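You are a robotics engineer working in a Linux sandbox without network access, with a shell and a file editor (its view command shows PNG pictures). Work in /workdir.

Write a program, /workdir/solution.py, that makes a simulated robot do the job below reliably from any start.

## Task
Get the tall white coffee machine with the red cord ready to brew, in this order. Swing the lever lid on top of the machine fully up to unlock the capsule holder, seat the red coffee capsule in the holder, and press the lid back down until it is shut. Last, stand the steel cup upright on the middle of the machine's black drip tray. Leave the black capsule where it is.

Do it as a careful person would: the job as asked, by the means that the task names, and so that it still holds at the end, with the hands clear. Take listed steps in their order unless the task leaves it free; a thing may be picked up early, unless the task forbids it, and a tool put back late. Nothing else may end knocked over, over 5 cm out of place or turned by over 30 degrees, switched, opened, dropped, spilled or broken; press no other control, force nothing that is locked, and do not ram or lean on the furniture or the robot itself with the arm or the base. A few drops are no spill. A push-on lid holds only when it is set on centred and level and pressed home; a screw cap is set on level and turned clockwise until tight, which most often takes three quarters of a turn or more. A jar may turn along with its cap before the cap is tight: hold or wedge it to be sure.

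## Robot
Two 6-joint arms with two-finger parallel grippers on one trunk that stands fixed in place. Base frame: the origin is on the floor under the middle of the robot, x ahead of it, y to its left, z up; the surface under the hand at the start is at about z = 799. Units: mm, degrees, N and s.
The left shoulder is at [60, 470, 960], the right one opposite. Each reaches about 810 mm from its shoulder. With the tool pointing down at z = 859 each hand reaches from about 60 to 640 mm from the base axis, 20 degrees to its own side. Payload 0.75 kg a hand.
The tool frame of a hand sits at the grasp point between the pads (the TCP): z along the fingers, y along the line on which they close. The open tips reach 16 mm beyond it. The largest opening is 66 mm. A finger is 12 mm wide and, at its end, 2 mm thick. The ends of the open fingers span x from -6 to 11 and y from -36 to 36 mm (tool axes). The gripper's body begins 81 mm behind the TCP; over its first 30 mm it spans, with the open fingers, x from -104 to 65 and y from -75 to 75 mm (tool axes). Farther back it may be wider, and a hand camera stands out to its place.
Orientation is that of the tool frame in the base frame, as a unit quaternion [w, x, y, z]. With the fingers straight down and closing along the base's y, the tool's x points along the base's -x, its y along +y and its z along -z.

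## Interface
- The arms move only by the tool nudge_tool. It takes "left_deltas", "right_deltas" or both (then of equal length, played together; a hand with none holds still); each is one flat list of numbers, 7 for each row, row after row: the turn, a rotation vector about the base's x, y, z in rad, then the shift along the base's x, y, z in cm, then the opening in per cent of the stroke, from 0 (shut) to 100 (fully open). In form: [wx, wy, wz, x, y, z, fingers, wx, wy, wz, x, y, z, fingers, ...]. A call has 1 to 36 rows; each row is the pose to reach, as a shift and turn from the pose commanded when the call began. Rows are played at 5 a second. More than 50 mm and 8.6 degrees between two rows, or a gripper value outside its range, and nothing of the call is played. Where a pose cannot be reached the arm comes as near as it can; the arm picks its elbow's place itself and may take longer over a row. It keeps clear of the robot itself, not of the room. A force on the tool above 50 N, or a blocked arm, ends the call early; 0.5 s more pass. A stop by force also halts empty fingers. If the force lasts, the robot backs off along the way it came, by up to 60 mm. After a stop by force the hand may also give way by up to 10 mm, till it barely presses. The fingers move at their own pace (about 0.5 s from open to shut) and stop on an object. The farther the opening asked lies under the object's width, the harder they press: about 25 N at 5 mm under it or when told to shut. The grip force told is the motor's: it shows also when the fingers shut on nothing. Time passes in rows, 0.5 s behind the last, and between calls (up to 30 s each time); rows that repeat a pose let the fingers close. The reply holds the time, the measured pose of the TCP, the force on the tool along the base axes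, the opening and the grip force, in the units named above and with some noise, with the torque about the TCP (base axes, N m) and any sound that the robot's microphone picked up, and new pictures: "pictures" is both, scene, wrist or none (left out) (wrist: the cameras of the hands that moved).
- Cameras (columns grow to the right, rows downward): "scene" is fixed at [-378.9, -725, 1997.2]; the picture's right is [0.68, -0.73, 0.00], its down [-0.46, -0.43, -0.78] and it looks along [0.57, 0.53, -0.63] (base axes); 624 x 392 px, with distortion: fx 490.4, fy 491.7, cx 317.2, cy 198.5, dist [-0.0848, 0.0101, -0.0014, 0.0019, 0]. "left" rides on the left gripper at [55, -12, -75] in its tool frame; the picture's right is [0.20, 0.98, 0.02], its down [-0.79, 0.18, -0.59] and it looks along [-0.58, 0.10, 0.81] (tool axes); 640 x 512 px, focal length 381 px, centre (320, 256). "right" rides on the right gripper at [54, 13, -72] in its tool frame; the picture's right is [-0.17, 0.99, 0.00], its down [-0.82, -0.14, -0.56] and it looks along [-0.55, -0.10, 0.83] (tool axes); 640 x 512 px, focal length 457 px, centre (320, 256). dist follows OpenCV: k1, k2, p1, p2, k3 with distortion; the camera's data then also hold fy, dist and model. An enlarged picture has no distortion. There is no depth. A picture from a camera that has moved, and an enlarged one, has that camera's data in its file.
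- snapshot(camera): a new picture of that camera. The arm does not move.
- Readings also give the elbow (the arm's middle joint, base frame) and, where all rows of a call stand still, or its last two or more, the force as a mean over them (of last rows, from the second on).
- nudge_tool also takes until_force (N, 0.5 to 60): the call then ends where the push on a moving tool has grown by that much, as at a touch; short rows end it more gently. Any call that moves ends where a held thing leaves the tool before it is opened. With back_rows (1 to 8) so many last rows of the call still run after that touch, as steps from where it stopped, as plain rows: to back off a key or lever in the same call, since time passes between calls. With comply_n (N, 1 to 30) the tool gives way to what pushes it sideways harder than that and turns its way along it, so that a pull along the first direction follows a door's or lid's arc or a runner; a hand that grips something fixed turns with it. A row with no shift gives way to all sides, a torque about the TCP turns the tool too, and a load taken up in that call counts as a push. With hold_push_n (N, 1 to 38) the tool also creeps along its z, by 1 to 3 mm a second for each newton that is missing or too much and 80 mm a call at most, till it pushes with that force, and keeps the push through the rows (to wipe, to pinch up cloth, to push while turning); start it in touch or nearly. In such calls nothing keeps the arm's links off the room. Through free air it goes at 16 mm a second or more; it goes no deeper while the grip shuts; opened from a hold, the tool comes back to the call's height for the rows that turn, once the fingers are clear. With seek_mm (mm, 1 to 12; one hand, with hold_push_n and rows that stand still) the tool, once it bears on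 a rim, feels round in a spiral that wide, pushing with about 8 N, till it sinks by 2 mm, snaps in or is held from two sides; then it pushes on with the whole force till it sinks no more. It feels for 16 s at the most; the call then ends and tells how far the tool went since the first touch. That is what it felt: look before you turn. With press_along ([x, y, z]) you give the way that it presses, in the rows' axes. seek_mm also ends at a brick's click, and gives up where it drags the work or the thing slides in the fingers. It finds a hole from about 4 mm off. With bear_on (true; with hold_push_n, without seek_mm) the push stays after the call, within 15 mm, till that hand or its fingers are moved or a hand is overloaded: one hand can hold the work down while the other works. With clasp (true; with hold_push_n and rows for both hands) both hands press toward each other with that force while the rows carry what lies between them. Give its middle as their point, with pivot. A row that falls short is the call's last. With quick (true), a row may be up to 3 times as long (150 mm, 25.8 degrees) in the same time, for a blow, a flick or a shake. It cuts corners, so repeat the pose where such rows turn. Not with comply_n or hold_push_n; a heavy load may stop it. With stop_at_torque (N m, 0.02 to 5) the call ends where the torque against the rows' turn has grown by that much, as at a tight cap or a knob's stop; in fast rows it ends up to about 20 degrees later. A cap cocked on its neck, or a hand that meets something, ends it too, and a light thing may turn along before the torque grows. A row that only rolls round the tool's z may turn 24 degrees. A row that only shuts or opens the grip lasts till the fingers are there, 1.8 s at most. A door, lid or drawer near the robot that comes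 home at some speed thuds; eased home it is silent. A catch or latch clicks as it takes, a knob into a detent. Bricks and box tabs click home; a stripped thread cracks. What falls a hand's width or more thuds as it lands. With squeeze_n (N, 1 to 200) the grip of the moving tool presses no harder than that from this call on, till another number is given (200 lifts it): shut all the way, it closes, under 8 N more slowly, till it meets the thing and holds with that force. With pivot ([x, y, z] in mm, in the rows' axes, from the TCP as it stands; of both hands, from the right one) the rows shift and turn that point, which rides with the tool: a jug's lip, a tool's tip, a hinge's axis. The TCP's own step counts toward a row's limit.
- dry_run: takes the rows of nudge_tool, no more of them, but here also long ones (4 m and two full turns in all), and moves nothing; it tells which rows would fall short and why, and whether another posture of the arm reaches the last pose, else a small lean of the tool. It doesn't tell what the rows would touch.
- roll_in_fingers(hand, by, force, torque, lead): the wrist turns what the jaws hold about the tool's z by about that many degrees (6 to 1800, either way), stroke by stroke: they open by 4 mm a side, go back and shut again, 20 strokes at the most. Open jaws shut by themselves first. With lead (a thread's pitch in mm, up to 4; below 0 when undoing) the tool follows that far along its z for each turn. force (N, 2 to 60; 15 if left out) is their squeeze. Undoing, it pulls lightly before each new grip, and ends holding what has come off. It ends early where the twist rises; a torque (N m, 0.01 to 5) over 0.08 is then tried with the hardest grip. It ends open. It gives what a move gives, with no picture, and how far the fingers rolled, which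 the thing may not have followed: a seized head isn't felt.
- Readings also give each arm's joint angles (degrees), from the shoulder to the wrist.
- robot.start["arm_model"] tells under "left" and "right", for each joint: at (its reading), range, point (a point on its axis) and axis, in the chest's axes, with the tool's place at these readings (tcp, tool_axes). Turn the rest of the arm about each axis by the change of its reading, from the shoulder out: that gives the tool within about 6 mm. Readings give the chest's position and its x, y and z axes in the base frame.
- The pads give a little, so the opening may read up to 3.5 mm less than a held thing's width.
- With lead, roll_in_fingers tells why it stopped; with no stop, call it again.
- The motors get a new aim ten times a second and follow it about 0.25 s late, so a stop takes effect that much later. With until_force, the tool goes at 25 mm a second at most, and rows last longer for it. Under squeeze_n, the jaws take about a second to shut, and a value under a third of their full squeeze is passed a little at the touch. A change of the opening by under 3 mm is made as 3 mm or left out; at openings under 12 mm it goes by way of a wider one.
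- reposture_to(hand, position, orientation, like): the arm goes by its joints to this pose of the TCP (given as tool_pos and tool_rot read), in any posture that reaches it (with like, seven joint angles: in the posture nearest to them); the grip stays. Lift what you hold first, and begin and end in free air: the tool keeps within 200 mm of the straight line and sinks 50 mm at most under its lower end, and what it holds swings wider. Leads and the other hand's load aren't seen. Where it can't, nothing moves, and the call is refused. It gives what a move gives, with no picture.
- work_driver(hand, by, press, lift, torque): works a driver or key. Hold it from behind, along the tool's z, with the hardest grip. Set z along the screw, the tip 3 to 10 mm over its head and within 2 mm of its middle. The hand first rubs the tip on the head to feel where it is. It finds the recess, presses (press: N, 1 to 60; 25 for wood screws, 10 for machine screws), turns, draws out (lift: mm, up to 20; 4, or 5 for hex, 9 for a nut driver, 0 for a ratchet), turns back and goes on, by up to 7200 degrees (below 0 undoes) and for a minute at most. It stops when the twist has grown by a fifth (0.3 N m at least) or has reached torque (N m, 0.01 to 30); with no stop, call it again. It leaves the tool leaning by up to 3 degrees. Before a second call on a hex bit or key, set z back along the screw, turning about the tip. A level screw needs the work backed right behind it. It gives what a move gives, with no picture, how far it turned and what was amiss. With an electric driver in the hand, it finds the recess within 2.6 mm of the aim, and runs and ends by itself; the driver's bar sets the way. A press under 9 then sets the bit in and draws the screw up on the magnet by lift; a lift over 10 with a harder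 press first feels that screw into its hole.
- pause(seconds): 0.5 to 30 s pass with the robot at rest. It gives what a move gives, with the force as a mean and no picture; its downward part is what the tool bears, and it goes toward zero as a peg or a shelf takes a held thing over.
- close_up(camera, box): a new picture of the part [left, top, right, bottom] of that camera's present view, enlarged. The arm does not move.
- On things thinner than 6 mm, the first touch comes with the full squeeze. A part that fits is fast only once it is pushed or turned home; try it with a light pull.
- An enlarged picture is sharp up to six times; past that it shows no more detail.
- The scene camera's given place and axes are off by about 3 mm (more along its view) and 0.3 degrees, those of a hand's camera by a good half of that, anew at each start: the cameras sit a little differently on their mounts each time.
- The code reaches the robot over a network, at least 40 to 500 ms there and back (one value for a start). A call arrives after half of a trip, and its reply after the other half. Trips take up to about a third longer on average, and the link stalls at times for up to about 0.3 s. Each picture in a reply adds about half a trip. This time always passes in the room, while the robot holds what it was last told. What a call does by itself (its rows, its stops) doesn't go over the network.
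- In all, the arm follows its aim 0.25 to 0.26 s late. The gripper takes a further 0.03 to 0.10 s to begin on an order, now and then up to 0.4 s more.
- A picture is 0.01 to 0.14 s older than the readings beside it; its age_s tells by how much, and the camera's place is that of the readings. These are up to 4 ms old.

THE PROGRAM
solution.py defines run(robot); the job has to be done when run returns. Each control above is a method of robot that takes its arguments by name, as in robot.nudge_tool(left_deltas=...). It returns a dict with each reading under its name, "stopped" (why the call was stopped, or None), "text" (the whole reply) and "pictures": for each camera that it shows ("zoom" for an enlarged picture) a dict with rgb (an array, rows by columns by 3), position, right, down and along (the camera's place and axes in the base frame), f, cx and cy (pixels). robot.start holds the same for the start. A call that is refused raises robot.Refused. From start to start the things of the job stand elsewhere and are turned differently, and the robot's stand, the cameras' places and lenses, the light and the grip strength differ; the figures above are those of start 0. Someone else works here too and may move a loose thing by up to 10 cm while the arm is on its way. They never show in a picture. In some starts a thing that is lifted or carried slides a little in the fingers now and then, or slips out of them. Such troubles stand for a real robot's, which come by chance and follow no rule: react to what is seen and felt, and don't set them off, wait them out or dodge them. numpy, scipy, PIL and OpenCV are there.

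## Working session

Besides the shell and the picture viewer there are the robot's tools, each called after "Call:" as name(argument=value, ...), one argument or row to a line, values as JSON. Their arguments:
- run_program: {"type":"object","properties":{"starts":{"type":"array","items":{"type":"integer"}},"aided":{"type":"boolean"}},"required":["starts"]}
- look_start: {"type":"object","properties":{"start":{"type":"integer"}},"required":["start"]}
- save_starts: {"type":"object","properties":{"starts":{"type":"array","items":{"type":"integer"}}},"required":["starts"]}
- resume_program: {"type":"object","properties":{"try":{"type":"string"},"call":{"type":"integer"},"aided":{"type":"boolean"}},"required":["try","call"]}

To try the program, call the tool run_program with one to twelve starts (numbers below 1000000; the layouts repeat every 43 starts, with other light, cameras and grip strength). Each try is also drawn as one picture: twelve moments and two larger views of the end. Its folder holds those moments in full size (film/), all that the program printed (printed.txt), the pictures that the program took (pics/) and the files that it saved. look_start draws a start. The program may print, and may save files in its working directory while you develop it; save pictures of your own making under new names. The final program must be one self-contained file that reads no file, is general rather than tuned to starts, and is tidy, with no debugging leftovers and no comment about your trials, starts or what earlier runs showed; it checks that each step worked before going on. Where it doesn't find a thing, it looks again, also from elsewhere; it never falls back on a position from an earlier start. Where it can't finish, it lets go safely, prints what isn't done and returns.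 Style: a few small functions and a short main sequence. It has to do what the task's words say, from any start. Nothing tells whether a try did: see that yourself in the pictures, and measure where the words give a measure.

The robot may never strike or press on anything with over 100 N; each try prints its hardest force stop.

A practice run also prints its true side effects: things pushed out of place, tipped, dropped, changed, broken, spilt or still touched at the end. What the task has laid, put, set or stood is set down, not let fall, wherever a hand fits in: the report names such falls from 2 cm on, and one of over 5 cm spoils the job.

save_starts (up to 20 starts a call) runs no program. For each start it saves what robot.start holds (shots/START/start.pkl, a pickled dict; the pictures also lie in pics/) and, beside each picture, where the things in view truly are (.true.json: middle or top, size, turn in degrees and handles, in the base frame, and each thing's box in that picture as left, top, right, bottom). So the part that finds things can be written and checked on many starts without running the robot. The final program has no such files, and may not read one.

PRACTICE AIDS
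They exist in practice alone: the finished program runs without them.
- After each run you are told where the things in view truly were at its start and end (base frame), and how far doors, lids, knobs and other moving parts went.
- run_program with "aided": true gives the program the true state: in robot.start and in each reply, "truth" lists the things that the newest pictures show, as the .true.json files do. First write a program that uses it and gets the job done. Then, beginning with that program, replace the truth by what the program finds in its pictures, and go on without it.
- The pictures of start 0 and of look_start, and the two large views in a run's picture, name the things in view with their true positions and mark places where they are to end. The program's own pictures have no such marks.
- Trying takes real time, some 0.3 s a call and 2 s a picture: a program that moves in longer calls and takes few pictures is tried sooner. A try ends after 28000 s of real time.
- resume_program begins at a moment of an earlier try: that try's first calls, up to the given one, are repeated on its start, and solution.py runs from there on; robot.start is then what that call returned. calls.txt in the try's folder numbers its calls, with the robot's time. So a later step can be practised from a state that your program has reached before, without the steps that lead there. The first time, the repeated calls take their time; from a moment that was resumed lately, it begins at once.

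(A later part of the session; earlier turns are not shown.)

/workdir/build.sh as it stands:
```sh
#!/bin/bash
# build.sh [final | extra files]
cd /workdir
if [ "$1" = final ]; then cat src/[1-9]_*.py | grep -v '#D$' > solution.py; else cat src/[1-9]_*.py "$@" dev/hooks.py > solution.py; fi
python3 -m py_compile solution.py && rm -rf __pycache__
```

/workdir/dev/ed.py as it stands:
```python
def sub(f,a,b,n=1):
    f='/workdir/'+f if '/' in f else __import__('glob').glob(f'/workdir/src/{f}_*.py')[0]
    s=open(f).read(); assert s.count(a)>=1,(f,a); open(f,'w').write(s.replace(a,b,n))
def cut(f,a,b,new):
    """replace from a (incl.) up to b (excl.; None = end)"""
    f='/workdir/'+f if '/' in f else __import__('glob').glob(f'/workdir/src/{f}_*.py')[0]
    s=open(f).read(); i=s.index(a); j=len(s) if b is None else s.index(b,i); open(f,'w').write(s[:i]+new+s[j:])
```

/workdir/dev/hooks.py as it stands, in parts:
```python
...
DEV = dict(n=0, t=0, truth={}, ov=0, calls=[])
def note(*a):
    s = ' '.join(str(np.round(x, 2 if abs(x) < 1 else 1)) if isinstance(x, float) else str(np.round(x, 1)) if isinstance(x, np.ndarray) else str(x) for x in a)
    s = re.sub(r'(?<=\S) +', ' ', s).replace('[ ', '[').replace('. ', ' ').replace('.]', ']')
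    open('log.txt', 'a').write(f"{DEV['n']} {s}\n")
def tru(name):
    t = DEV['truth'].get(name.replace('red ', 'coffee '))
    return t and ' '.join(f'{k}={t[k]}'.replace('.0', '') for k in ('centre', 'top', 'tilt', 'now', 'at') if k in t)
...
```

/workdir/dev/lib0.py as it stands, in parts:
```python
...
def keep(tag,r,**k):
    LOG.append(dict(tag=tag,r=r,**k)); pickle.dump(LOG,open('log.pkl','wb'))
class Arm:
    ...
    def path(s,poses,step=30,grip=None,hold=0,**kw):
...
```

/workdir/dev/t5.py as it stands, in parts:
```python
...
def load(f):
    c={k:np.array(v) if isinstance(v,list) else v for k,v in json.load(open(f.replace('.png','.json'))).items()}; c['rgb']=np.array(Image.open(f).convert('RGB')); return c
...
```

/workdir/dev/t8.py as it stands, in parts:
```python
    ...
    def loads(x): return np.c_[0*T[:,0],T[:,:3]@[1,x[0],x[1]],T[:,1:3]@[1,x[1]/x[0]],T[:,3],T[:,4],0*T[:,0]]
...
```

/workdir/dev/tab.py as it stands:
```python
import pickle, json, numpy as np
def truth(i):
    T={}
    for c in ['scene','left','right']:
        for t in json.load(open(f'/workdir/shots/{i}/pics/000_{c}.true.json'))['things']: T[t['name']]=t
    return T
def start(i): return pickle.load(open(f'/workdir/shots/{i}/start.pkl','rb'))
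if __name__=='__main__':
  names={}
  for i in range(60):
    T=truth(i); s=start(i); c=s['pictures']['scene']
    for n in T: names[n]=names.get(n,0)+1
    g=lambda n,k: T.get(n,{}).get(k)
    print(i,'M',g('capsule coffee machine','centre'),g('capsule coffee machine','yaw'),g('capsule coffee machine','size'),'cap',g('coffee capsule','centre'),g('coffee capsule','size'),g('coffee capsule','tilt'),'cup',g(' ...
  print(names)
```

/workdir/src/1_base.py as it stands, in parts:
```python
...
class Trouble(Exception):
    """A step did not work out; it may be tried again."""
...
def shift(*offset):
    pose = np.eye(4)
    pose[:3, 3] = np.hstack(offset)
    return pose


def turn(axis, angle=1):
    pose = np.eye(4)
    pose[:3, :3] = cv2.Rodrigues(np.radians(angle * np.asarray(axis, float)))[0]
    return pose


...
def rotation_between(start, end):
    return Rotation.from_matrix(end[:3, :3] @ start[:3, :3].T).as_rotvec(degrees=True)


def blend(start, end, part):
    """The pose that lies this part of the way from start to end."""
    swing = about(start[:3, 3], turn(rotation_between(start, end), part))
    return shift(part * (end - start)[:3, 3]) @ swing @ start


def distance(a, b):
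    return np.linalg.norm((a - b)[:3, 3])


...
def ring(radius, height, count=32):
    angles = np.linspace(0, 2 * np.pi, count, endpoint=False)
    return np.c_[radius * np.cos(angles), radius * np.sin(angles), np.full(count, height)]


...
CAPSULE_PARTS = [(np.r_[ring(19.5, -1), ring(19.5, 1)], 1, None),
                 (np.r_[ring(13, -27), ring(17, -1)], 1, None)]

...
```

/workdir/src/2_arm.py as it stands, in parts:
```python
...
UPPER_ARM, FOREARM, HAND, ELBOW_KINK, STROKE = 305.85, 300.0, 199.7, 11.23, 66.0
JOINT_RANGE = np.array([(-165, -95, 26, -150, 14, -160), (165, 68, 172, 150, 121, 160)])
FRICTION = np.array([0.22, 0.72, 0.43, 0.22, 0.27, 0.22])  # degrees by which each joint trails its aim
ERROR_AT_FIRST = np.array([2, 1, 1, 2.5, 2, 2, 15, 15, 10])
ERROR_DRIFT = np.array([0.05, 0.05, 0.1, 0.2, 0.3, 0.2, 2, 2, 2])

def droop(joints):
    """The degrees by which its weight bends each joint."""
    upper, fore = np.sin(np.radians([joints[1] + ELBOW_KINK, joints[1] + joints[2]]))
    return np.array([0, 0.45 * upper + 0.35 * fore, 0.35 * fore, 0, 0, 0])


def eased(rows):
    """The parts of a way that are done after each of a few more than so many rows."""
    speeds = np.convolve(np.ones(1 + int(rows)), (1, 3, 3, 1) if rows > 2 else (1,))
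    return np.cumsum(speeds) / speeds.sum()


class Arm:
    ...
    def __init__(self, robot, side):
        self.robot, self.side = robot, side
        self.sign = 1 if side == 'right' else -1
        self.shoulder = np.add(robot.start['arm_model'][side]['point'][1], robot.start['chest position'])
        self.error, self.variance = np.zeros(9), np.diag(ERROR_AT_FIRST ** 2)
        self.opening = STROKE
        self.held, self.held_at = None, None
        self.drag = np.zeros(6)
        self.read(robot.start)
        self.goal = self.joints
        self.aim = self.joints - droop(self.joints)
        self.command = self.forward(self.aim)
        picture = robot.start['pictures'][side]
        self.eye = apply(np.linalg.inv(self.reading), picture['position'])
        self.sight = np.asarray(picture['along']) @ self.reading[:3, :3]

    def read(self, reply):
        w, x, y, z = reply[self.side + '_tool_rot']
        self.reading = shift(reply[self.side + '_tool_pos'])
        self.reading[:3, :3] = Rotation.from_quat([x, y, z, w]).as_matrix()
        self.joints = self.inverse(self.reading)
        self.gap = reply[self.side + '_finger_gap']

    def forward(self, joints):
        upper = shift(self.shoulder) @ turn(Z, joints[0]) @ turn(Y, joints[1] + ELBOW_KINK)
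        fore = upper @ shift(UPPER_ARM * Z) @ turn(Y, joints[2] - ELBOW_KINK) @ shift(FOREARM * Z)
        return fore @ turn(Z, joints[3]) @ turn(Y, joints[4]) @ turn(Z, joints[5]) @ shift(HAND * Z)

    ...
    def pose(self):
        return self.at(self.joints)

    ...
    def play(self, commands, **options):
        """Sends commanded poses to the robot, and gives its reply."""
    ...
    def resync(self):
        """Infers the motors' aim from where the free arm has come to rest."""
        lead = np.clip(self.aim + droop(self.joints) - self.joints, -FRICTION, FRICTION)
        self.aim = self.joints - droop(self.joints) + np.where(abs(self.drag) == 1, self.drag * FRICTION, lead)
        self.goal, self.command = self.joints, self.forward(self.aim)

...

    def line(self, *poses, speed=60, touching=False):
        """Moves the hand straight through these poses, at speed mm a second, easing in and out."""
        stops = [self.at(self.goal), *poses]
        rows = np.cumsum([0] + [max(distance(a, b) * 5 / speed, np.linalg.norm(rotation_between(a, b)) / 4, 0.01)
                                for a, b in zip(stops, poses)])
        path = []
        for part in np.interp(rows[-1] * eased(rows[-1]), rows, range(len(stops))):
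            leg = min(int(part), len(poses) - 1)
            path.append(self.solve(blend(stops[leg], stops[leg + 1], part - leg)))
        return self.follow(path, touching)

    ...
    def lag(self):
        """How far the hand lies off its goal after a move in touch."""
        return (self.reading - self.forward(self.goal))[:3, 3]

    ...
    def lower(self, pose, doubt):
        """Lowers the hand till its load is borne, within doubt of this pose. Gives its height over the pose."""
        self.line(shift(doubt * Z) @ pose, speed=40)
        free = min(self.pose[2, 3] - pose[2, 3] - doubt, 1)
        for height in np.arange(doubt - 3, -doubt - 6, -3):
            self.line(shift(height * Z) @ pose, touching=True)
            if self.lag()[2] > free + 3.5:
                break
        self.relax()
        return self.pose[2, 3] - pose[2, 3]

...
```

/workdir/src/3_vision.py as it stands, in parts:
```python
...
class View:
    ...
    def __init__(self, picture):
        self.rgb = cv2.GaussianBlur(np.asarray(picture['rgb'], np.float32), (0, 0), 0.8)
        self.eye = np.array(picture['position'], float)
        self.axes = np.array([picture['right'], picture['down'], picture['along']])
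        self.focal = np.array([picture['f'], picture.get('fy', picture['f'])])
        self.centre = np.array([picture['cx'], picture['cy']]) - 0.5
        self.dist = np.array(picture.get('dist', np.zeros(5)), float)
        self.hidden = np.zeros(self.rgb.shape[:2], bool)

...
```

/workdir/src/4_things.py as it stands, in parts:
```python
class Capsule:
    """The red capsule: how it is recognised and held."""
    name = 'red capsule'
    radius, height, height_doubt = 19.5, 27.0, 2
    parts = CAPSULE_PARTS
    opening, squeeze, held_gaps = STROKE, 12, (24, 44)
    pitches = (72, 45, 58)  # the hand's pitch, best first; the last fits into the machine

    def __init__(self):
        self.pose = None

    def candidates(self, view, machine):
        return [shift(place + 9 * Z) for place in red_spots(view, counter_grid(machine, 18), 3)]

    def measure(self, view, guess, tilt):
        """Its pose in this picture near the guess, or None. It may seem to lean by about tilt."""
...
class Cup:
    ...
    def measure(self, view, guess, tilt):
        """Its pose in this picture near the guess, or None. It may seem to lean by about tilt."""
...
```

```bash
cd /workdir && cat src/5_job.py; cat dev/hooks.py dev/e6.py dev/ed.py lg
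```

```text
# ---------------------------------------------------------------- the machine and its lid

def sight_machine(work, view, parts, spread=(12, 3)):
    """Corrects the right arm's readings by the machine in its picture, and gives the corrected view."""
    guesses = [about(view.eye, turn(view.axes[2], roll)) @ work.machine for roll in (0, -7, 7)]
    seen, share = fit_machine(view, guesses, parts, 75, np.repeat(spread, 3))
    note('  sight', share)  #D
    if share < 0.65:
        raise Trouble('the machine does not show where it was expected')
    points, _ = contour(view, seen, parts)
    doubt = np.repeat((0.5, 50 / np.linalg.norm(points.std(0))), 3)
    return view.moved(work.right.correct(work.machine @ np.linalg.inv(seen), points.mean(0), doubt))


def view_from(work, target, heading, dip, span):
    """A picture of this point of the machine, taken with the open right hand."""
    arm = work.right
    arm.opening = STROKE
    work.reach(arm, work.machine @ arm.vantage(target, heading, dip, span))
    return arm.look()


def view_front(work):
    return sight_machine(work, view_from(work, (-105, 0, 215), 0, 45, 300), BODY_PARTS)


def view_top(work):
    """A picture that shows the lid's tab at any angle, and the holder if the lid is up."""
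    return view_from(work, (-20, 0, 372), 0, 10, 220)


def askew(work, point):
    """A heading for a nearly level hand at this point of the machine that keeps the wrist bent."""
    bearing = work.right.bearing(apply(work.machine, point)) - heading_of(work.machine[:, 0])
    return bearing - np.copysign(23, bearing)


def survey(work):
    """Finds the machine and the loose things, and learns the right arm's error from two postures."""
    work.park(work.left)
    work.find_machine()
    note(tru('capsule coffee machine'))  #D
    for thing in (work.capsule, work.cup):
        if thing.pose is None:
            thing.pose = work.spot(thing)
    work.note_bystanders(work.scene)
    view_front(work)
    sight_machine(work, view_from(work, (-95, 0, 160), askew(work, TRAY), 12, 260), BODY_PARTS)


def lid_pose(work, angle):
    return work.machine @ about(HINGE, turn(Y, angle))


def lid_angle(work, view):
    """The lid's angle, told by where its copper tab shows; None if it is not in the picture."""
    level = np.log((view.channel(Z) + 15) / (view.channel(X) + 15))

    def contrast(angle):
        points, normals = contour(view, lid_pose(work, angle), TAB_PARTS)
        steps = sample(level, view.pixels(points) + 3 * normals) - sample(level, view.pixels(points) - 3 * normals)
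        return np.nan_to_num(steps).clip(-0.4, 0.4).sum() / (len(points) + 8)

    angle = max(np.arange(-4, LID_OPEN + 6, 0.5), key=contrast)
    note('lid angle', angle, contrast(angle), tru('capsule lid'))  #D
    return angle if contrast(angle) > 0.12 else None


def under_tab(work, angle):
    """The hand pose whose shut fingertips bear the tab from below."""
    part = np.clip(angle / LID_OPEN, 0, 1)
    heading = heading_of(work.machine[:, 0]) + (1 - part ** 2) * askew(work, HOLDER)
    return tool(apply(lid_pose(work, angle), (-106 - 16 * part, 0, 343.5)), heading, 7) @ shift(1, 0, -16)


def round_tab(work, angle):
    """The hand pose that pinches the tab's sides."""
    pinch = apply(lid_pose(work, angle), (-116, 0, 346))
    return tool(pinch, heading_of(work.machine[:, 0]), 52 - 0.42 * angle) @ shift(-4, 0, -6)


def sight_tab(work, angle, pose):
    """Brings the open hand up to this pose, and corrects its readings by the tab just ahead."""
    arm, lid = work.right, lid_pose(work, angle)
    work.reach(arm, pose @ shift(-75 * Z))
    arm.line(pose @ shift(-40 * Z))
    view, tab = arm.look(), TAB.mean(0)
    if apply(np.linalg.inv(lid), view.eye)[2] < tab[2]:
        view = view.behind(apply(lid, SKIRT))
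    image = view.channel((-0.8, 0, 1)) + 180
    guess = shift(apply(align(view, image, lid, TAB_PARTS, 60), tab) - apply(lid, tab)) @ lid
    seen, share = fit(view, image, guess, TAB_PARTS, (6, 6, 6, 0.5, 0.5, 0.5))
    if share < 0.5:
        raise Trouble("the lid's tab does not show where it was expected")
    arm.correct(lid @ np.linalg.inv(seen), apply(seen, tab), (1.5, 1.5, 1, 99, 99, 99))


def push_lid_up(work, start, end):
    arm = work.right
    sight_tab(work, start, under_tab(work, start - 7))
    arm.fingers(0)
    arm.settle(under_tab(work, start - 7), speed=40, within=3)
    work.lid_up = True
    arm.line(*[under_tab(work, angle) for angle in np.linspace(start - 6, end, 30)], speed=45, touching=True)
    arm.line(shift(8 * Z) @ under_tab(work, end) @ shift(-70 * Z))


def pull_lid_down(work, start):
    arm = work.right
    sight_tab(work, start, round_tab(work, start))
    arm.settle(round_tab(work, start), speed=40, within=2.5)
    arm.fingers(0)
    if not 26 < arm.gap < 41:
        raise Trouble("the fingers missed the lid's tab")
    arm.line(*[round_tab(work, angle) for angle in np.linspace(start, 3, 30)], touching=True)
    arm.relax()
    arm.fingers(STROKE)
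    arm.line(arm.pose @ shift(-50 * Z))


def open_lid(work, effort):
    angle = lid_angle(work, view_top(work) if work.lid_up else view_front(work))
    if angle is None:
        work.lid_up = True
        raise Trouble("the lid's tab was not found")
    push_lid_up(work, np.clip(angle, 0, LID_OPEN), LID_OPEN + min(3 + effort, 6))
    angle = lid_angle(work, sight_machine(work, view_top(work), OPEN_PARTS))
    if angle is None or angle < LID_OPEN - 5:
        raise Trouble('the lid is not fully up')


def shut_lid(work, effort):
    arm, angle = work.right, lid_angle(work, view_top(work))
    if angle is None:
        raise Trouble("the lid's tab was not found")
    if angle > 12:
        pull_lid_down(work, min(angle, LID_OPEN))
    work.lid_up = False
    press = work.machine @ tool((-110, 0, 348), 0, 60) @ shift(-9, 0, -16)
    arm.opening = 0
    work.reach(arm, shift(45 * Z) @ press)
    arm.line(shift(-min(10 + 6 * effort, 25) * Z) @ press, speed=30, touching=True)
    arm.line(shift(30 * Z) @ press)
    angle = lid_angle(work, view_front(work))
    if angle is None or angle > 2:
        raise Trouble('the lid is not shut')


# ---------------------------------------------------------------- fetching things

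FAR_HOVER, NEAR_HOVER = shift(30, 0, -130), shift(6, 0, -50)


def best_grip(work, thing, place, arm, pitches):
    """The grip on a thing at this place that is easiest to reach, after its merit (over 0 will do)."""
    options = []
    for pitch, veer in product(pitches, (0, 15, -15, 30, -30, 45, -45, 60, -60, 80, -80)):
        for grip in thing.grips(pitch):
            grip = turn(Z, arm.bearing(place) + veer) @ grip
            poses = [shift(place) @ grip @ hover for hover in (np.eye(4), shift(-25 * Z), NEAR_HOVER, FAR_HOVER)]
            ease = min(arm.ease(pose) for pose in poses + [shift(25 * Z) @ poses[0]])
            room = min(work.hand_room(arm, pose, thing.opening, thing) for pose in poses) if ease > -9 else 0
            options.append((min(ease + 2, room - 4, 12) - abs(veer) / 25 - abs(pitch - pitches[0]) / 25, grip))
    return max(options, key=lambda option: option[0])


def inspect(work, arm, thing):
    """Measures a thing on the counter with the hand's camera. Gives how far off it was thought to be."""
    view = arm.look()
    seen = thing.measure(view, thing.pose, 4)
    note('inspect', thing.name, thing.pose[:3, 3], seen is not None and (seen[:3, 3].round(1), round(tilt_of(seen), 1)), tru(thing.name))  #D
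    if seen is None or tilt_of(seen) > 12 or abs(seen[2, 3] - work.machine[2, 3] - thing.height) > 30:
        thing.pose = None
        raise Trouble(f'the {thing.name} does not stand where it was expected')
    level = shift(seen[:2, 3], work.machine[2, 3] + thing.height) @ turn(np.degrees(np.cross(seen[:3, 2], Z)))
    levelling = arm.correct(level @ shift(-seen[:3, 3]), seen[:3, 3], (999, 999, thing.height_doubt, 1.5, 1.5, 99))
    before, thing.pose = thing.pose, shift((levelling @ seen)[:3, 3])
    work.note_bystanders(view.moved(levelling))
    return distance(before, thing.pose)


def check_hold(arm):
    """Makes sure that the held thing is still in the fingers and notes how it sits. Gives the picture."""
    thing, view = arm.held, arm.look()
    seen = thing.measure(view, arm.pose @ arm.held_at, 6)
    if not thing.held_gaps[0] < arm.gap < thing.held_gaps[1]:
        arm.held, thing.pose = None, None
        raise Trouble(f'the {thing.name} is not in the fingers')
    note('hold', arm.gap, arm.held_at[:3, 3], seen is not None and ((np.linalg.inv(arm.pose) @ seen)[:3, 3].round(1), np.degrees(np.cross(arm.held_at[:3, 2], (np.linalg.inv(arm.pose) @ seen)[:3, 2])).round(1)), tru(thing.name))  #D
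    if seen is not None and distance(seen, arm.pose @ arm.held_at) < 20:
        arm.held_at = np.linalg.inv(arm.pose) @ seen
    return view.behind(apply(arm.pose @ arm.held_at, thing.body()))


def pick_up(work, arm, thing, pitches):
    arm.opening = thing.opening
    for _ in range(4):
        merit, grip = best_grip(work, thing, thing.pose[:3, 3], arm, pitches)
        note('PICK', arm.side, thing.name, merit, heading_of(grip[:, 2]) - arm.bearing(thing.pose[:3, 3]), tilt_of(grip) - 90)  #D
        work.reach(arm, thing.pose @ grip @ FAR_HOVER)
        if inspect(work, arm, thing) < 25:
            arm.settle(thing.pose @ grip @ NEAR_HOVER, speed=90, within=4)
            if inspect(work, arm, thing) < 12:
                break
    else:
        raise Trouble(f'the {thing.name} does not keep its place')
    arm.line(thing.pose @ grip @ shift(-30 * Z))
    arm.settle(thing.pose @ grip, speed=40, within=2)
    arm.fingers(0, thing.squeeze)
    arm.held, arm.held_at = thing, np.linalg.inv(arm.pose) @ thing.pose
    arm.line(shift(18 * Z) @ arm.pose, speed=40)
    check_hold(arm)


def let_go(arm):
    """Opens the fingers round a thing that stands, and draws them clear of it."""
    thing, arm.held = arm.held, None
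    thing.pose = shift((arm.pose @ arm.held_at)[:3, 3])
    arm.fingers(thing.opening)
    arm.line(shift(12 * Z) @ arm.pose @ shift(-12 * Z), shift(15 * Z) @ arm.pose @ shift(-55 * Z), speed=50)


def put_down(work, arm, place, heading):
    """Stands the held thing on the counter, with its top at about this place."""
    work.reach(arm, arm.carrying(place + 30 * Z, heading))
    check_hold(arm)
    height = arm.lower(arm.carrying(place, heading), 9)
    note('PUT', height)  #D
    let_go(arm)


def handover_spot(work, arm):
    """A bare spot to which this hand can bring its load for the right hand, and its heading there."""
    thing, options = arm.held, []
    veer = heading_of(arm.pose[:, 1]) - 90 - arm.bearing(arm.pose[:3, 3])
    for along, across in product(range(-190, 0, 30), range(190, 640, 30)):
        place = np.append(apply(work.machine, (along, across, 0))[:2], thing.pose[2, 3])
        free = work.room(apply(shift(place), thing.body()), thing)
        spans = [np.linalg.norm(place - a.shoulder) for a in (arm, work.right)]
        options.append((min(free, 90) - max(abs(span - 560) for span in spans) / 3, place))
    judged = []
    for appeal, place in sorted(options, key=lambda option: -option[0])[:12]:
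        poses = {heading: arm.carrying(place + 5 * Z, heading)
                 for heading in arm.bearing(place) + np.array([veer, 0, 30, -30])}
        merits = {heading: min(arm.ease(pose), work.hand_room(arm, pose, thing.opening, thing) - 4, 10)
                  for heading, pose in poses.items()}
        heading = max(merits, key=merits.get)
        merit = min(merits[heading], best_grip(work, thing, place, work.right, thing.pitches[-1:])[0])
        judged.append((merit + appeal / 15, place, heading))
    note('handover', *max(judged, key=lambda option: option[0]))  #D
    return max(judged, key=lambda option: option[0])[1:]


def find(work, thing):
    """Looks for a thing with the scene camera, moving the arms out of the way if it doesn't show."""
    for across in (None, 550, 300, 750, 50):
        if across is not None:
            work.uncover(apply(work.machine, (-130, across, 30)))
        thing.pose = work.spot(thing)
        if thing.pose is not None:
            return work.note_bystanders(work.scene)
    raise Trouble(f'the {thing.name} was not found')


def fetch(work, thing):
    """Gets a thing into the right hand. Where that hand can't grip it well, it is first brought nearer."""
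    if thing.pose is None:
        find(work, thing)
    place = thing.pose[:3, 3]
    direct = best_grip(work, thing, place, work.right, thing.pitches[-1:])[0]
    if direct < 4:
        merits = {arm: best_grip(work, thing, place, arm, thing.pitches)[0] for arm in (work.right, work.left)}
        arm = max(merits, key=merits.get)
        note('FETCH', direct, *merits.values())  #D
        if merits[arm] > direct + 1:
            if arm is work.left:
                work.park(work.right)
            pick_up(work, arm, thing, thing.pitches)
            put_down(work, arm, *handover_spot(work, arm))
            work.park(work.left)
    pick_up(work, work.right, thing, thing.pitches[-1:])


# ---------------------------------------------------------------- the capsule and the cup

def seat_capsule(work, effort):
    arm, capsule = work.right, work.capsule
    seat, heading = HOLDER + capsule.height * Z, heading_of(work.machine[:, 0])
    fetch(work, capsule)
    work.reach(arm, arm.carrying(apply(work.machine, seat + (-70, 0, 50)), heading))
    sight_machine(work, check_hold(arm), OPEN_PARTS)
    arm.settle(arm.carrying(apply(work.machine, seat + 21 * Z), heading))
    sight_machine(work, check_hold(arm), OPEN_PARTS, spread=(4, 0.7))
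    height = arm.lower(arm.carrying(apply(work.machine, seat), heading), 15)
    note('SEAT', height)  #D
    let_go(arm)
    view = arm.look()
    seen = capsule.measure(view, capsule.pose, 6)
    if seen is not None:
        seen = np.linalg.inv(arm.pose) @ seen
        sight_machine(work, view.behind(apply(arm.pose @ seen, capsule.body())), OPEN_PARTS, spread=(4, 0.7))
        seen = np.linalg.inv(work.machine @ shift(seat)) @ arm.pose @ seen
        note('seated', seen[:3, 3], tilt_of(seen), tru(capsule.name), tru('capsule holder'))  #D
    if seen is None or distance(seen, np.eye(4)) > 9 or tilt_of(seen) > 12:
        raise Trouble('the capsule does not sit in the holder')


def cup_on_tray(work):
    """Measures where the cup stands at the tray."""
    cup = work.cup
    view = sight_machine(work, view_from(work, (-95, 0, 165), 0, 36, 250).behind(apply(cup.pose, cup.body())), BODY_PARTS)
    seen = cup.measure(view, cup.pose, 2)
    if seen is None or tilt_of(seen) > 8:
        cup.pose = None
        raise Trouble('the cup does not stand on the tray')
    cup.pose = shift(seen[:3, 3])
    note('cup on tray', apply(np.linalg.inv(work.machine), seen[:3, 3]) - TRAY, tilt_of(seen), tru(cup.name), tru('coffee machine drip tray'))  #D
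    return np.append(seen[:2, 3], apply(work.machine, TRAY)[2])


def stand_cup(work, effort):
    """The machine's head leaves the hand no room over the tray's middle, so the cup is slid the last bit."""
    arm, cup = work.right, work.cup
    middle = apply(work.machine, TRAY)
    heading = heading_of(work.machine[:, 0]) + askew(work, TRAY)
    ahead, left = turn(Z, heading)[:3, :2].T
    fetch(work, cup)
    cup.height = np.clip(cup.pose[2, 3] - work.machine[2, 3], 72, 90)
    foot = middle - 30 * ahead

    def placing():
        level = arm.carrying(foot + cup.height * Z, heading)
        return about(foot - cup.radius * ahead, turn(left, np.clip(125 - tilt_of(level), -12, 0))) @ level

    work.reach(arm, shift(25 * Z - 60 * ahead) @ placing())
    check_hold(arm)
    arm.line(shift(18 * Z) @ placing())
    height = arm.lower(placing(), 15)
    note('STAND', height)  #D
    let_go(arm)
    for _ in range(3):
        foot = cup_on_tray(work)
        if np.linalg.norm(foot - middle) < 7:
            return
        arm.opening = 36
        push = tool(20 * Z - np.sqrt((cup.radius - 1) ** 2 - 18 ** 2) * ahead, heading, 30) @ shift(-16 * Z)
        work.reach(arm, shift(foot - 35 * ahead + 10 * Z) @ push)
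        arm.line(shift(foot - 8 * ahead) @ push)
        arm.line(shift(foot) @ push, shift(middle) @ push, speed=20)
        arm.line(shift(middle - 50 * ahead + 10 * Z) @ push)
        cup.pose = shift(middle + cup.height * Z)
    raise Trouble('the cup is not on the middle of the tray')


# ======== development hooks
import pickle, time, re, traceback
np.set_printoptions(suppress=True, linewidth=250)
DEV = dict(n=0, t=0, truth={}, ov=0, calls=[])
def note(*a):
    s = ' '.join(str(np.round(x, 2 if abs(x) < 1 else 1)) if isinstance(x, float) else str(np.round(x, 1)) if isinstance(x, np.ndarray) else str(x) for x in a)
    s = re.sub(r'(?<=\S) +', ' ', s).replace('[ ', '[').replace('. ', ' ').replace('.]', ']')
    open('log.txt', 'a').write(f"{DEV['n']} {s}\n")
def tru(name):
    t = DEV['truth'].get(name.replace('red ', 'coffee '))
    return t and ' '.join(f'{k}={t[k]}'.replace('.0', '') for k in ('centre', 'top', 'tilt', 'now', 'at') if k in t)
class Spy:
    def __init__(s, robot):
        s._r = robot; s.start = robot.start; s.Refused = robot.Refused; s._t(robot.start)
    def _t(s, r):
        for t in r.get('truth') or []: DEV['truth'][t['name']] = {**t, 'at': DEV['n']}
    def __getattr__(s, name):
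        f = getattr(s._r, name)
        def g(**k):
            r = f(**k); DEV['n'] += 1; s._t(r); DEV['t'] = r.get('time_s', DEV['t'])
            extra = {a: b for a, b in r.items() if not re.match(r'(left|right)(_| joints)|chest|time_s|text|truth|pictures|[\d.]+ times', a) and b}
            if extra: note('  !!', name, extra)
            if 'time_s' in r: DEV['calls'].append((name, k, {a: b for a, b in r.items() if a not in ('pictures', 'truth', 'text')}))
            return r
        return g
_fit = fit
def fit(view, image, pose, parts, spread, reaches=(12, 8, 5, 3)):
    out, share = _fit(view, image, pose, parts, spread, reaches)
    if len(parts) < 4 or reaches == ():
        im = np.ascontiguousarray((view.rgb * np.where(view.hidden, 1, 1)[..., None] + view.hidden[..., None] * np.array([0, 0, 50])).clip(0, 255).astype('u1'))
        for u in view.pixels(contour(view, out, parts)[0]): cv2.circle(im, (int(u[0] + .5), int(u[1] + .5)), 1, (0, 255, 0), -1)
        cv2.putText(im, '%d %.2f' % (DEV['n'], share), (5, 40), 0, .8, (255, 255, 0), 2); DEV['ov'] += 1
        cv2.imwrite('ov_%03d_%03d.jpg' % (DEV['n'], DEV['ov']), im[..., ::-1])
    return out, share
_run = run
def run(robot):
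    try: _run(Spy(robot))
    finally:
        note('END t', DEV['t']); pickle.dump(DEV['calls'], open('calls.pkl', 'wb'))


def run(robot):
    w = Workplace(robot)
    try:
        survey(w); open_lid(w, 0); note('OPENED'); seat_capsule(w, 0); note('SEATED'); shut_lid(w, 0); note('SHUT'); stand_cup(w, 0); note('STOOD'); w.park(w.right)
    except Trouble as e:
        note('TROUBLE', e); print(e)
def sub(f,a,b,n=1):
    f='/workdir/'+f if '/' in f else __import__('glob').glob(f'/workdir/src/{f}_*.py')[0]
    s=open(f).read(); assert s.count(a)>=1,(f,a); open(f,'w').write(s.replace(a,b,n))
def cut(f,a,b,new):
    """replace from a (incl.) up to b (excl.; None = end)"""
    f='/workdir/'+f if '/' in f else __import__('glob').glob(f'/workdir/src/{f}_*.py')[0]
    s=open(f).read(); i=s.index(a); j=len(s) if b is None else s.index(b,i); open(f,'w').write(s[:i]+new+s[j:])
#!/bin/bash
# lg START [from-regex] [-m]: newest log of a start
d=$(ls -d /workdir/runs/*_start$1 | tail -1); echo == $d
if [ "$3" = -m ]; then sed -n "/${2:-.}/,\$p" $d/log.txt; else sed -n "/${2:-.}/,\$p" $d/log.txt | grep -v -e ' mv ' -e travel -e fingers\ [0-9] ; fi
```

```bash
cd /workdir && ls -t dev | head -30; ls runs | tail -12; cat dev/e9.py; cat dev/off.py
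```

```text
m1.png
t9.py
t8.py
e9.py
t7.py
t6.py
views.pkl
t5.py
t4.py
e8.py
e6.py
t2.py
e7.py
ed.py
hooks.py
t3.py
off.py
e5.py
t1.py
pe2.py
g.py
e4.py
pe.py
ba.pkl
ba.py
vis0.py
rect.py
fr2.py
fr.py
kin.py
012_start3
013_start10
013_start3
014_start0
014_start10
014_start29
014_start3
015_start10
015_start3
016_start10
016_start21
016_start3


def run(robot):
    Arm.resync = lambda s: None
    w = Workplace(robot); a = w.left; data = []; rng = np.random.default_rng(1)
    for k in range(22):
        while 1:
            r, z, h, pitch, veer = rng.uniform((350, 930, -70, 10, -30), (760, 1150, -55, 85, 30))
            p = tool(a.shoulder * (1, 1, 0) + (r * np.cos(np.radians(h)), r * np.sin(np.radians(h)), z), h + veer, pitch)
            if a.ease(p) > 12 and a.solve(p)[2] > 50: break
        a.swing(a.solve(p)); data.append((0, a.command, a.joints, a.drag.copy(), a.goal))
        for m in range(5):
            a.line(shift(rng.normal(size=3) * (14 if m < 3 else 3)) @ (p if m < 3 else a.at(a.goal)), speed=40); data.append((1 + (m > 2), a.command, a.joints, a.drag.copy(), a.goal))
    pickle.dump(data, open('cal.pkl', 'wb'))
"""offline environment: loads src as one namespace, fake robot from shots"""
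import sys, glob; sys.path.insert(0,'/workdir/dev')
from tab import truth, start
import numpy as np
np.set_printoptions(suppress=True, linewidth=200, precision=1)
exec(''.join(open(f).read() for f in sorted(glob.glob('/workdir/src/[1-9]_*.py'))))
def note(*a): pass
class Fake:
    def __init__(s,i): s.start=start(i)
def tmachine(i):
    T=truth(i); m=T['capsule coffee machine']
    return shift(*m['centre'][:2], m['foot_top_z'][0]) @ turn(Z, m['yaw']+90)
def place(i):
    w=Workplace(Fake(i)); w.machine=tmachine(i); T=truth(i)
    if 'coffee capsule' in T: c=T['coffee capsule']; w.capsule.pose=shift(*c['centre'][:2], c['foot_top_z'][1]-1)
    if 'steel cup' in T:
        c=T['steel cup']; w.cup.pose=shift(*c['centre'][:2], c['foot_top_z'][1]); w.cup.radius=c['size'][1]/2+1; w.cup.height=c['size'][2]
    return w
```

```bash
cd /workdir && cat dev/t9.py; echo ------; cat dev/t8.py
```

```text
from t5 import *
import off
V=[]
for s in (3,10):
    for f in sorted(glob.glob(f'../runs/015_start{s}/pics/*_[lr]*.png'))[2:]:
        v=View(load(f)); P=[p for p in red_patches(v) if 2500<p[1]<16000]
        if not P: continue
        px,ar=max(P,key=lambda p:p[1]); g=shift(v.eye+v.ray(px)*v.focal[0]*np.sqrt(1250/ar)+9*Z)
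        if v.depth(g[:3,3])<120: continue
        p=Capsule().measure(v,g,4)
        if p is not None: V.append([v,p,f])
def model(p): return [(np.r_[ring(19.5,1-p[0]),ring(19.5,1)],1,None),(np.r_[ring(p[1],-p[3]),ring(p[2],-1)],1,None)]
p=np.array([2,13,17,27.]); print(len(V))
for it in range(4):
    off.CAPSULE_PARTS=parts=model(p); obs=[]; sh=[]
    for k,e in enumerate(V):
        v=e[0]; im=v.channel((-.8,1,0)); e[1],share=fit(v,im,e[1],parts,(10,10,10,4,4,.1),(5,3)); sh.append(share)
        pts,n=contour(v,e[1],parts); o=find_edges(im,v.pixels(pts),n,4); loc=apply(np.linalg.inv(e[1]),pts)
        for j in (0,1):
            f=np.isfinite(o)&((np.hypot(*loc.T[:2])<19.2)==j)
            if f.any(): obs.append((k,j,(v.pixels(pts)+o[:,None]*n)[f],n[f]))
    def res(x):
        parts=model(x[:4]); P=[e[1]@shift(y[:3])@turn(np.r_[y[3:],0]) for y,e in zip(x[4:].reshape(-1,5),V)]
        return np.concatenate([(V[k][0].pixels(apply(P[k],parts[j][0]))@n.T).max(0)-(e*n).sum(1) for k,j,e,n in obs]+[x[4:]*.1,(x[:4]-p)*.5])
    x=least_squares(res,np.r_[p,np.zeros(5*len(V))+.01],loss='cauchy',max_nfev=8).x; p=x[:4]
    print(np.round(p,2).tolist(),np.round(sh,2).tolist(),res(x).std())
ims=[]
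for v,q,f in V[:8]:
    c=v.pixels(apply(q,-10*Z)); k=v.depth(q[:3,3])/v.focal[0]*7; M=np.array([[k,0,200-k*c[0]],[0,k,200-k*c[1]]]); im=cv2.warpAffine(load(f)['rgb'],M,(400,400),flags=cv2.INTER_CUBIC)
    for u in v.pixels(contour(v,q,parts)[0]): cv2.circle(im,tuple((M@np.r_[u,1]).round().astype(int)),1,(0,255,0),-1)
    ims.append(im)
mont(ims,4,'m1.png')
------
from off import *
import pickle
np.set_printoptions(precision=2)
def torque(q):
    up=turn(Y,q[1]+ELBOW_KINK); fo=turn(Y,q[1]+q[2]); h=fo@turn(Z,q[3])@turn(Y,q[4])
    return up[0,2],fo[0,2],h[0,2],np.cross(h[:3,2],-Z)@fo[:3,2],np.cross(h[:3,2],-Z)@h[:3,1]
img=np.full((800,1500,3),255,'u1')
for s,col in zip((3,10,21),((255,0,0),(0,160,0),(0,0,255))):
    data=pickle.load(open(f'../runs/016_start{s}/cal.pkl','rb')); a=place(s).left
    K=np.array([d[0] for d in data]);Q=np.array([d[2] for d in data]);D=np.array([d[3] for d in data]);T=np.array([torque(q) for q in Q])
    ok=(abs(D)==1)&(np.diff(Q,axis=0,prepend=0)*D>0.25)
    def loads(x): return np.c_[0*T[:,0],T[:,:3]@[1,x[0],x[1]],T[:,1:3]@[1,x[1]/x[0]],T[:,3],T[:,4],0*T[:,0]]
    def lead(x): return np.array([a.inverse(shift(x[20:23])@d[1]@turn(x[23:26])) for d in data])-Q
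    def res(x):
        L=loads(x); return (lead(x)-(D*(x[2:8]+x[8:14]*abs(L))-x[14:20]*L))*ok
    x0=np.r_[.7,.15,np.zeros(24)]; x=least_squares(lambda x:np.r_[res(x).ravel(),(x-x0)*.02],x0,loss='soft_l1',f_scale=.1).x
    print(s,x[:2],'a',x[2:8],'b',x[8:14],'c',x[14:20],'off',x[20:]); 
    for k in range(3): print('   ',k,np.sqrt((res(x)[K==k]**2).sum(0)/ok[K==k].sum(0)),(res(x)*D)[K==k].sum(0)/ok[K==k].sum(0))
    L=loads(x); Yv=lead(x)
    for j in range(6):
        g=(L[:,j] if j in(1,2,3,4) else L[:,1])
        for gg,yy,k in zip(g[ok[:,j]],Yv[ok[:,j],j],K[ok[:,j]]): cv2.circle(img,(int(j%3*500+200+gg*150),int(j//3*400+150-yy*80)),2 if k else 4,col,-1 if k else 1)
        for k in (-1,0,1,2): cv2.line(img,(j%3*500+20,j//3*400+150+80*k),(j%3*500+480,j//3*400+150+80*k),(200,200,200) if k else (0,0,0))
cv2.imwrite('m1.png',img[...,::-1])
R=res(x); dq=np.diff(Q,axis=0)
for j in range(6):
    o=ok[1:,j]&ok[:-1,j]; out=[]
    for same in (1,-1):
        for lo,hi in ((0,1.5),(1.5,5),(5,99)):
            m=o&(D[1:,j]*D[:-1,j]==same)&(abs(dq[:,j])>lo)&(abs(dq[:,j])<hi)
            out.append((int(m.sum()),round(float(np.corrcoef(R[1:,j][m],R[:-1,j][m])[0,1]),2) if m.sum()>3 else None))
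    print(j,out)
calls=pickle.load(open(f'../runs/016_start21/calls.pkl','rb'))
J=np.array([np.delete(c[2]['left_joint angles'],2) for c in calls]); print('joint reading vs pose IK',(J-Q).mean(0),(J-Q).std(0))
calls=pickle.load(open(f'../runs/015_start3/calls.pkl','rb'))
P=np.array([c[2]['left_tool_pos']+c[2]['left_tool_rot']+c[2]['left_joint angles'] for c in calls[2:12]]); np.set_printoptions(precision=4); print(P.std(0))
```

```bash
cd /workdir && cat > /tmp/p1.py <<'EOF'
import sys; sys.path.insert(0,'/workdir/dev')
from ed import *
sub('1',"(np.r_[ring(13, -27), ring(17, -1)], 1, None)]","(np.r_[ring(14, -25.8), ring(17.4, -1)], 1, None)]")
sub('2',"FRICTION = np.array([0.22, 0.72, 0.43, 0.22, 0.27, 0.22])  # degrees by which each joint trails its aim\n","")
cut('2','def droop(','def eased','''def strain(joints):
    """The degrees by which the arm's weight bends each joint, and by which friction holds it back."""
    wrist = turn(Y, joints[1] + joints[2]) @ turn(Z, joints[3])
    hand = (wrist @ turn(Y, joints[4]))[:3, 2]
    elbow = wrist[0, 2] + 0.22 * hand[0]
    shoulder = np.sin(np.radians(joints[1] + ELBOW_KINK)) + 0.78 * elbow
    _, bend, twist = np.cross(Z, hand) @ wrist[:3, :3]
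    return (np.array([0, 1.02 * shoulder, 0.35 * elbow, 0.5 * twist, 0.22 * bend, 0]),
            np.array([0.15, 0.43 + 0.57 * abs(shoulder), 0.5, 0.16, 0.22, 0.18]))


''')
cut('2','        self.drag = np.zeros(6)\n        self.read(robot.start)','        picture =','''        self.drag, self.trim = np.zeros(6), np.zeros(6)
        self.read(robot.start)
        self.goal = self.joints
        self.command = self.forward(self.joints - strain(self.joints)[0] / 2)
''')
cut('2',"                self.drag = np.zeros(6)\n                self.resync()","    def line(",'''                self.goal, self.command, self.drag = self.joints, self.reading, np.zeros(6)
                raise Trouble(f"the {self.side} arm was stopped: {reply['stopped']}")
        return reply

    def follow(self, path, touching=False):
        """Moves along a path of joint angles, aiming ahead of each joint by its friction."""
        commands = [self.command]
        for joints in path:
            droop, friction = strain(joints)
            self.drag = np.clip(self.drag + (joints - self.goal) / 0.12, -1, 1)
            self.trim = self.trim * np.exp(-np.abs(joints - self.goal) / 15)
            self.goal = joints
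            start, end = commands[-1], self.forward(joints + self.drag * (friction + self.trim) - droop)
            rows = 1 + int(max(distance(start, end) / 48, np.linalg.norm(rotation_between(start, end)) / 8.3))
            commands += [blend(start, end, (k + 1) / rows) for k in range(rows)]
        reply = self.play(commands[1:])
        note('  mv', self.side[0], len(commands) - 1, self.pose[:3, 3], 'e', (self.reading - self.forward(self.goal))[:3, 3], 'q', self.joints.round().astype(int), 'F', np.array(reply[self.side + '_contact_force']).round().astype(int), self.gap)  #D
        if not touching:
            self.trim = np.clip(self.trim + 0.7 * self.drag * (self.goal - self.joints), -friction / 2, 0.4)
            self.goal = self.joints

''')
sub('2',"if self.lag()[2] > free + 3.5:","if self.lag()[2] > free + 5.5:")
sub('2',"np.arange(doubt - 3, -doubt - 6, -3)","np.arange(doubt - 3, -doubt - 8, -3)")
sub('4',"STROKE, 12, (24, 44)","STROKE, 15, (24, 44)")
sub('5',"heading), 15)\n    note('SEAT'","heading), 5)\n    note('SEAT'")
sub('5',"shift(-min(10 + 6 * effort, 25) * Z)","shift(-min(24 + 8 * effort, 44) * Z)")
sub('dev/hooks.py',"""    t = DEV['truth'].get(name.replace('red ', 'coffee '))""","""    t = DEV['truth'].get(name)""")
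EOF
python3 /tmp/p1.py; python3 - <<'EOF'
import json,glob
f=sorted(glob.glob('/workdir/shots/3/pics/*scene.true.json'))[0]
for t in json.load(open(f)) if isinstance(json.load(open(f)),list) else json.load(open(f)).items(): print(str(t)[:420])
EOF
cat dev/tab.py | head -30; ./lg 3 . | head -5;  cat runs/015_start3/log.txt | grep -v -e ' mv ' -e travel
```

```text
('time_s', 0.0)
('things', [{'name': 'capsule lid', 'centre': [627.0, -384.0, 1143.0], 'handles': [[556.0, -387.0, 1145.0]], 'moves': 'turns', 'axis': [-0.04, 1.0, 0.0], 'pivot': [698.0, -382.0, 1134.0], 'now': -0.0, 'shut_open': [0.0, 100.0], 'box': [373, 197, 441, 256]}, {'name': 'coffee capsule', 'centre': [497.0, 152.0, 813.0], 'size': [39.0, 39.0, 28.0], 'yaw': 71.0, 'tilt': 0, 'foot_top_z': [799.0, 826.0], 'box': [256, 194, 26
import pickle, json, numpy as np
def truth(i):
    T={}
    for c in ['scene','left','right']:
        for t in json.load(open(f'/workdir/shots/{i}/pics/000_{c}.true.json'))['things']: T[t['name']]=t
    return T
def start(i): return pickle.load(open(f'/workdir/shots/{i}/start.pkl','rb'))
if __name__=='__main__':
  names={}
  for i in range(60):
    T=truth(i); s=start(i); c=s['pictures']['scene']
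    for n in T: names[n]=names.get(n,0)+1
    g=lambda n,k: T.get(n,{}).get(k)
    print(i,'M',g('capsule coffee machine','centre'),g('capsule coffee machine','yaw'),g('capsule coffee machine','size'),'cap',g('coffee capsule','centre'),g('coffee capsule','size'),g('coffee capsule','tilt'),'cup',g('steel cup','centre'),g('steel cup','size'),'lid',g('capsule lid','now'),'cam',c['position'].round(),round(c['f']),c['rgb'].shape[:2], s['left_tool_pos'], s['right_tool_pos'])
  print(names)
== /workdir/runs/016_start3
132 END t 221.3
4 scene machine [678.2 -377.5 797.8] 1.8 0.88
4 centre=[673, -383, 961] tilt=0 at=1
6 spot red capsule [498.5 156.5 823.6] stretch% 99.1
8 spot steel cup [576.9 291.3 876.6] stretch% 111.4
8 bystanders [-16 416]
11   sight 0.99
11   correct r [13 -10.1 7.7 -2.6 -1.2 -1.4] -> [0.2 0 -0.1 -2.9 -0.2 0.6 4.3 11.5 2.5]
14   sight 0.99
14   correct r [-7 7.3 -2.2 0.8 0.1 0.2] -> [0.5 0.7 0.2 -3.1 -1.5 1.4 -3.6 11.2 7 ]
17   sight 1.0
17   correct r [1.4 -2.6 -0.4 -0.3 0.4 0.3] -> [0.7 1 0.2 -3.2 -1.6 1.4 -2.6 8.4 8.2]
17 lid angle 0.5 0.33907953 centre=[627, -384, 1143] now=-0 at=17
21   correct r [2.5 -0.7 1.9 -0 0.9 0.8] -> [0.8 1 -0 -3.2 -1.3 1.6 -0.8 7.1 8.9]
22   fingers 0 0.0
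28   sight 1.0
28   correct r [-0.8 -0.3 -2.4 -0.2 -0.1 0.1] -> [0.9 1 -0 -3.3 -1.1 1.6 -0.7 6.9 7.3]
28 lid angle 102.0 0.1735645 centre=[719, -380, 1202] now=99.9 at=28
28 OPENED
28 FETCH -12.7 -12.7 12.0
29 PICK left red capsule 12.0 0.0 72.0
32 inspect red capsule [498.5 156.5 823.6] (array([497.4, 147.8, 827.4]), np.float64(0.3)) centre=[650, 43, 813] tilt=0 at=32
32   correct l [0 0 -3.8 0.3 0.1 0 ] -> [0 0.1 0.1 0.1 0.1 0 0 -0 -1.7]
32 bystanders [-0 400]
35 inspect red capsule [496.6 149 823.7] (array([495.6, 149.7, 823.7]), np.float64(0.7)) centre=[650, 43, 813] tilt=0 at=35
35   correct l [0 0 -0.1 -0.1 -0.6 0 ] -> [0 0.1 0.1 0.2 -0.1 0.1 -0 -0 -2.3]
35 bystanders [-32 432] [16 408]
38   fingers 0 37.3
41 hold 37.0 [7.1 1.5 3.4] (array([7.6, -0.3, 3.1]), array([-0.3, -1 , 0.1])) centre=[650, 43, 813] tilt=0 at=41
41 handover 13.9 [474.5 16.1 823.6] -47.2
44 hold 37.0 [7.6 -0.3 3.1] (array([7.8, -1.2, 3.2]), array([-0.2, -0.2, 0 ])) centre=[650, 43, 813] tilt=0 at=44
51 PUT 1.2
52   fingers 66.0 65.6
54 PICK right red capsule 12.0 0.0 58.0
57 inspect red capsule [476.9 16.6 824.9] (array([483.7, 22.6, 818.4]), np.float64(1.9)) centre=[650, 43, 813] tilt=0 at=57
57   correct r [0 0 5.2 1.6 -1 0 ] -> [0.9 0.8 0.2 -3.2 -1.4 1.6 0.5 7 8.4]
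57 bystanders [-32 432] [16 408]
60 inspect red capsule [485.1 23.2 821.9] (array([484 , 22.4, 823.4]), np.float64(1.1)) centre=[650, 43, 813] tilt=0 at=60
60   correct r [0 0 0.2 0.9 -0.6 0 ] -> [0.9 0.7 0.1 -3.2 -1.4 1.6 0.4 7 8 ]
60 bystanders [-32 432] [16 408]
63   fingers 0 35.9
66 hold 35.9 [5.9 0.3 2.5] False centre=[650, 43, 813] tilt=0 at=66
70 hold 35.9 [5.9 0.3 2.5] (array([7.4, 3.2, -6 ]), array([0.8, 0.5, -0.5])) centre=[546, -385, 1168] tilt=0 at=70
70   sight 1.0
70   correct r [-5.8 -1.6 -0.7 -0.1 -0.4 0.5] -> [0.9 0.7 0.1 -3.2 -1.1 1.5 -3.8 5.9 8.1]
74 hold 35.9 [7.4 3.2 -6 ] (array([5.5, 1.6, -1.2]), array([-2 , 7.8, 1.4])) centre=[628, -383, 1132] tilt=1 at=74
74   sight 1.0
74   correct r [3.4 1 -4.8 -1.2 -1.3 0.6] -> [1 0.9 0 -3.2 -1.4 1.5 -2.1 5.9 3.9]
77 SEAT 11.2
78   fingers 66.0 65.6
81   sight 1.0
81   correct r [0.3 0.1 -0.2 -0.2 -0 0.2] -> [1 0.9 0 -3.2 -1.4 1.4 -1.9 6 3.8]
81 seated [5.2 3.9 -2.8] 1.6 centre=[627, -379, 1118] tilt=0 at=81 top=[623, -383, 1104] at=80
81 SEATED
84 lid angle 102.5 0.17539558 centre=[719, -380, 1202] now=99.9 at=84
88   correct r [-0.3 0.5 3.5 0.1 -0.1 -0 ] -> [1 0.8 -0 -3.3 -1.6 1.4 -1.9 6.1 5 ]
90   fingers 0 35.6
93   fingers 66.0 65.6
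101   sight 1.0
101   correct r [-1.5 -1.9 0.6 -0.2 0.6 0.4] -> [1.1 0.9 -0 -3.4 -1.3 1.4 -1.2 3.9 6.9]
101 lid angle 3.0 0.3329919 centre=[628, -383, 1146] now=2.6 at=101
101 TROUBLE the lid is not shut
101 END t 172.9
```

```bash
cd /workdir && cat > /tmp/p2.py <<'EOF'
import sys; sys.path.insert(0,'/workdir/dev')
from ed import *
cut('dev/hooks.py',"def tru(name):","class Spy:","""def tru(name):
    return ' | '.join(' '.join(f'{k[0]}={t[k]}'.replace('.0', '').replace(',', '') for k in ('centre', 'top', 'tilt', 'now', 'at') if k in t) for t in DEV['truth'].get(name.replace('red ', 'coffee '), []))
""")
sub('dev/hooks.py',"""        for t in r.get('truth') or []: DEV['truth'][t['name']] = {**t, 'at': DEV['n']}""","""        T = r.get('truth') or []
        for t in T: DEV['truth'][t['name']] = [{**u, 'at': DEV['n']} for u in T if u['name'] == t['name']]
        if T: DEV.setdefault('all', {})[DEV['n']] = T""")
sub('dev/hooks.py',"pickle.dump(DEV['calls'], open('calls.pkl', 'wb'))","pickle.dump(DEV['calls'], open('calls.pkl', 'wb')); pickle.dump((DEV.get('all'), DEV.get('keep')), open('truth.pkl', 'wb'))")
sub('dev/hooks.py',"class Spy:","""def keep(tag, *a): DEV.setdefault('keep', []).append((DEV['n'], tag, pickle.loads(pickle.dumps(a))))
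def vw(v): return dict(rgb=v.raw, eye=v.eye, axes=v.axes, focal=v.focal, centre=v.centre, dist=v.dist, hidden=np.packbits(v.hidden))
class Spy:""")
sub('3',"        self.eye = np.array(picture['position'], float)\n","        self.raw = cv2.imencode('.png', np.asarray(picture['rgb'], np.uint8))[1]  #D\n        self.eye = np.array(picture['position'], float)\n")
sub('5',"    seen = thing.measure(view, arm.pose @ arm.held_at, 6)\n","    keep('hold', thing.name, arm.side, vw(view), arm.pose, arm.held_at, arm.gap, thing.radius)  #D\n    seen = thing.measure(view, arm.pose @ arm.held_at, 6)\n")
EOF
python3 /tmp/p2.py && ./build.sh dev/e6.py
```

```text
(no output)
```

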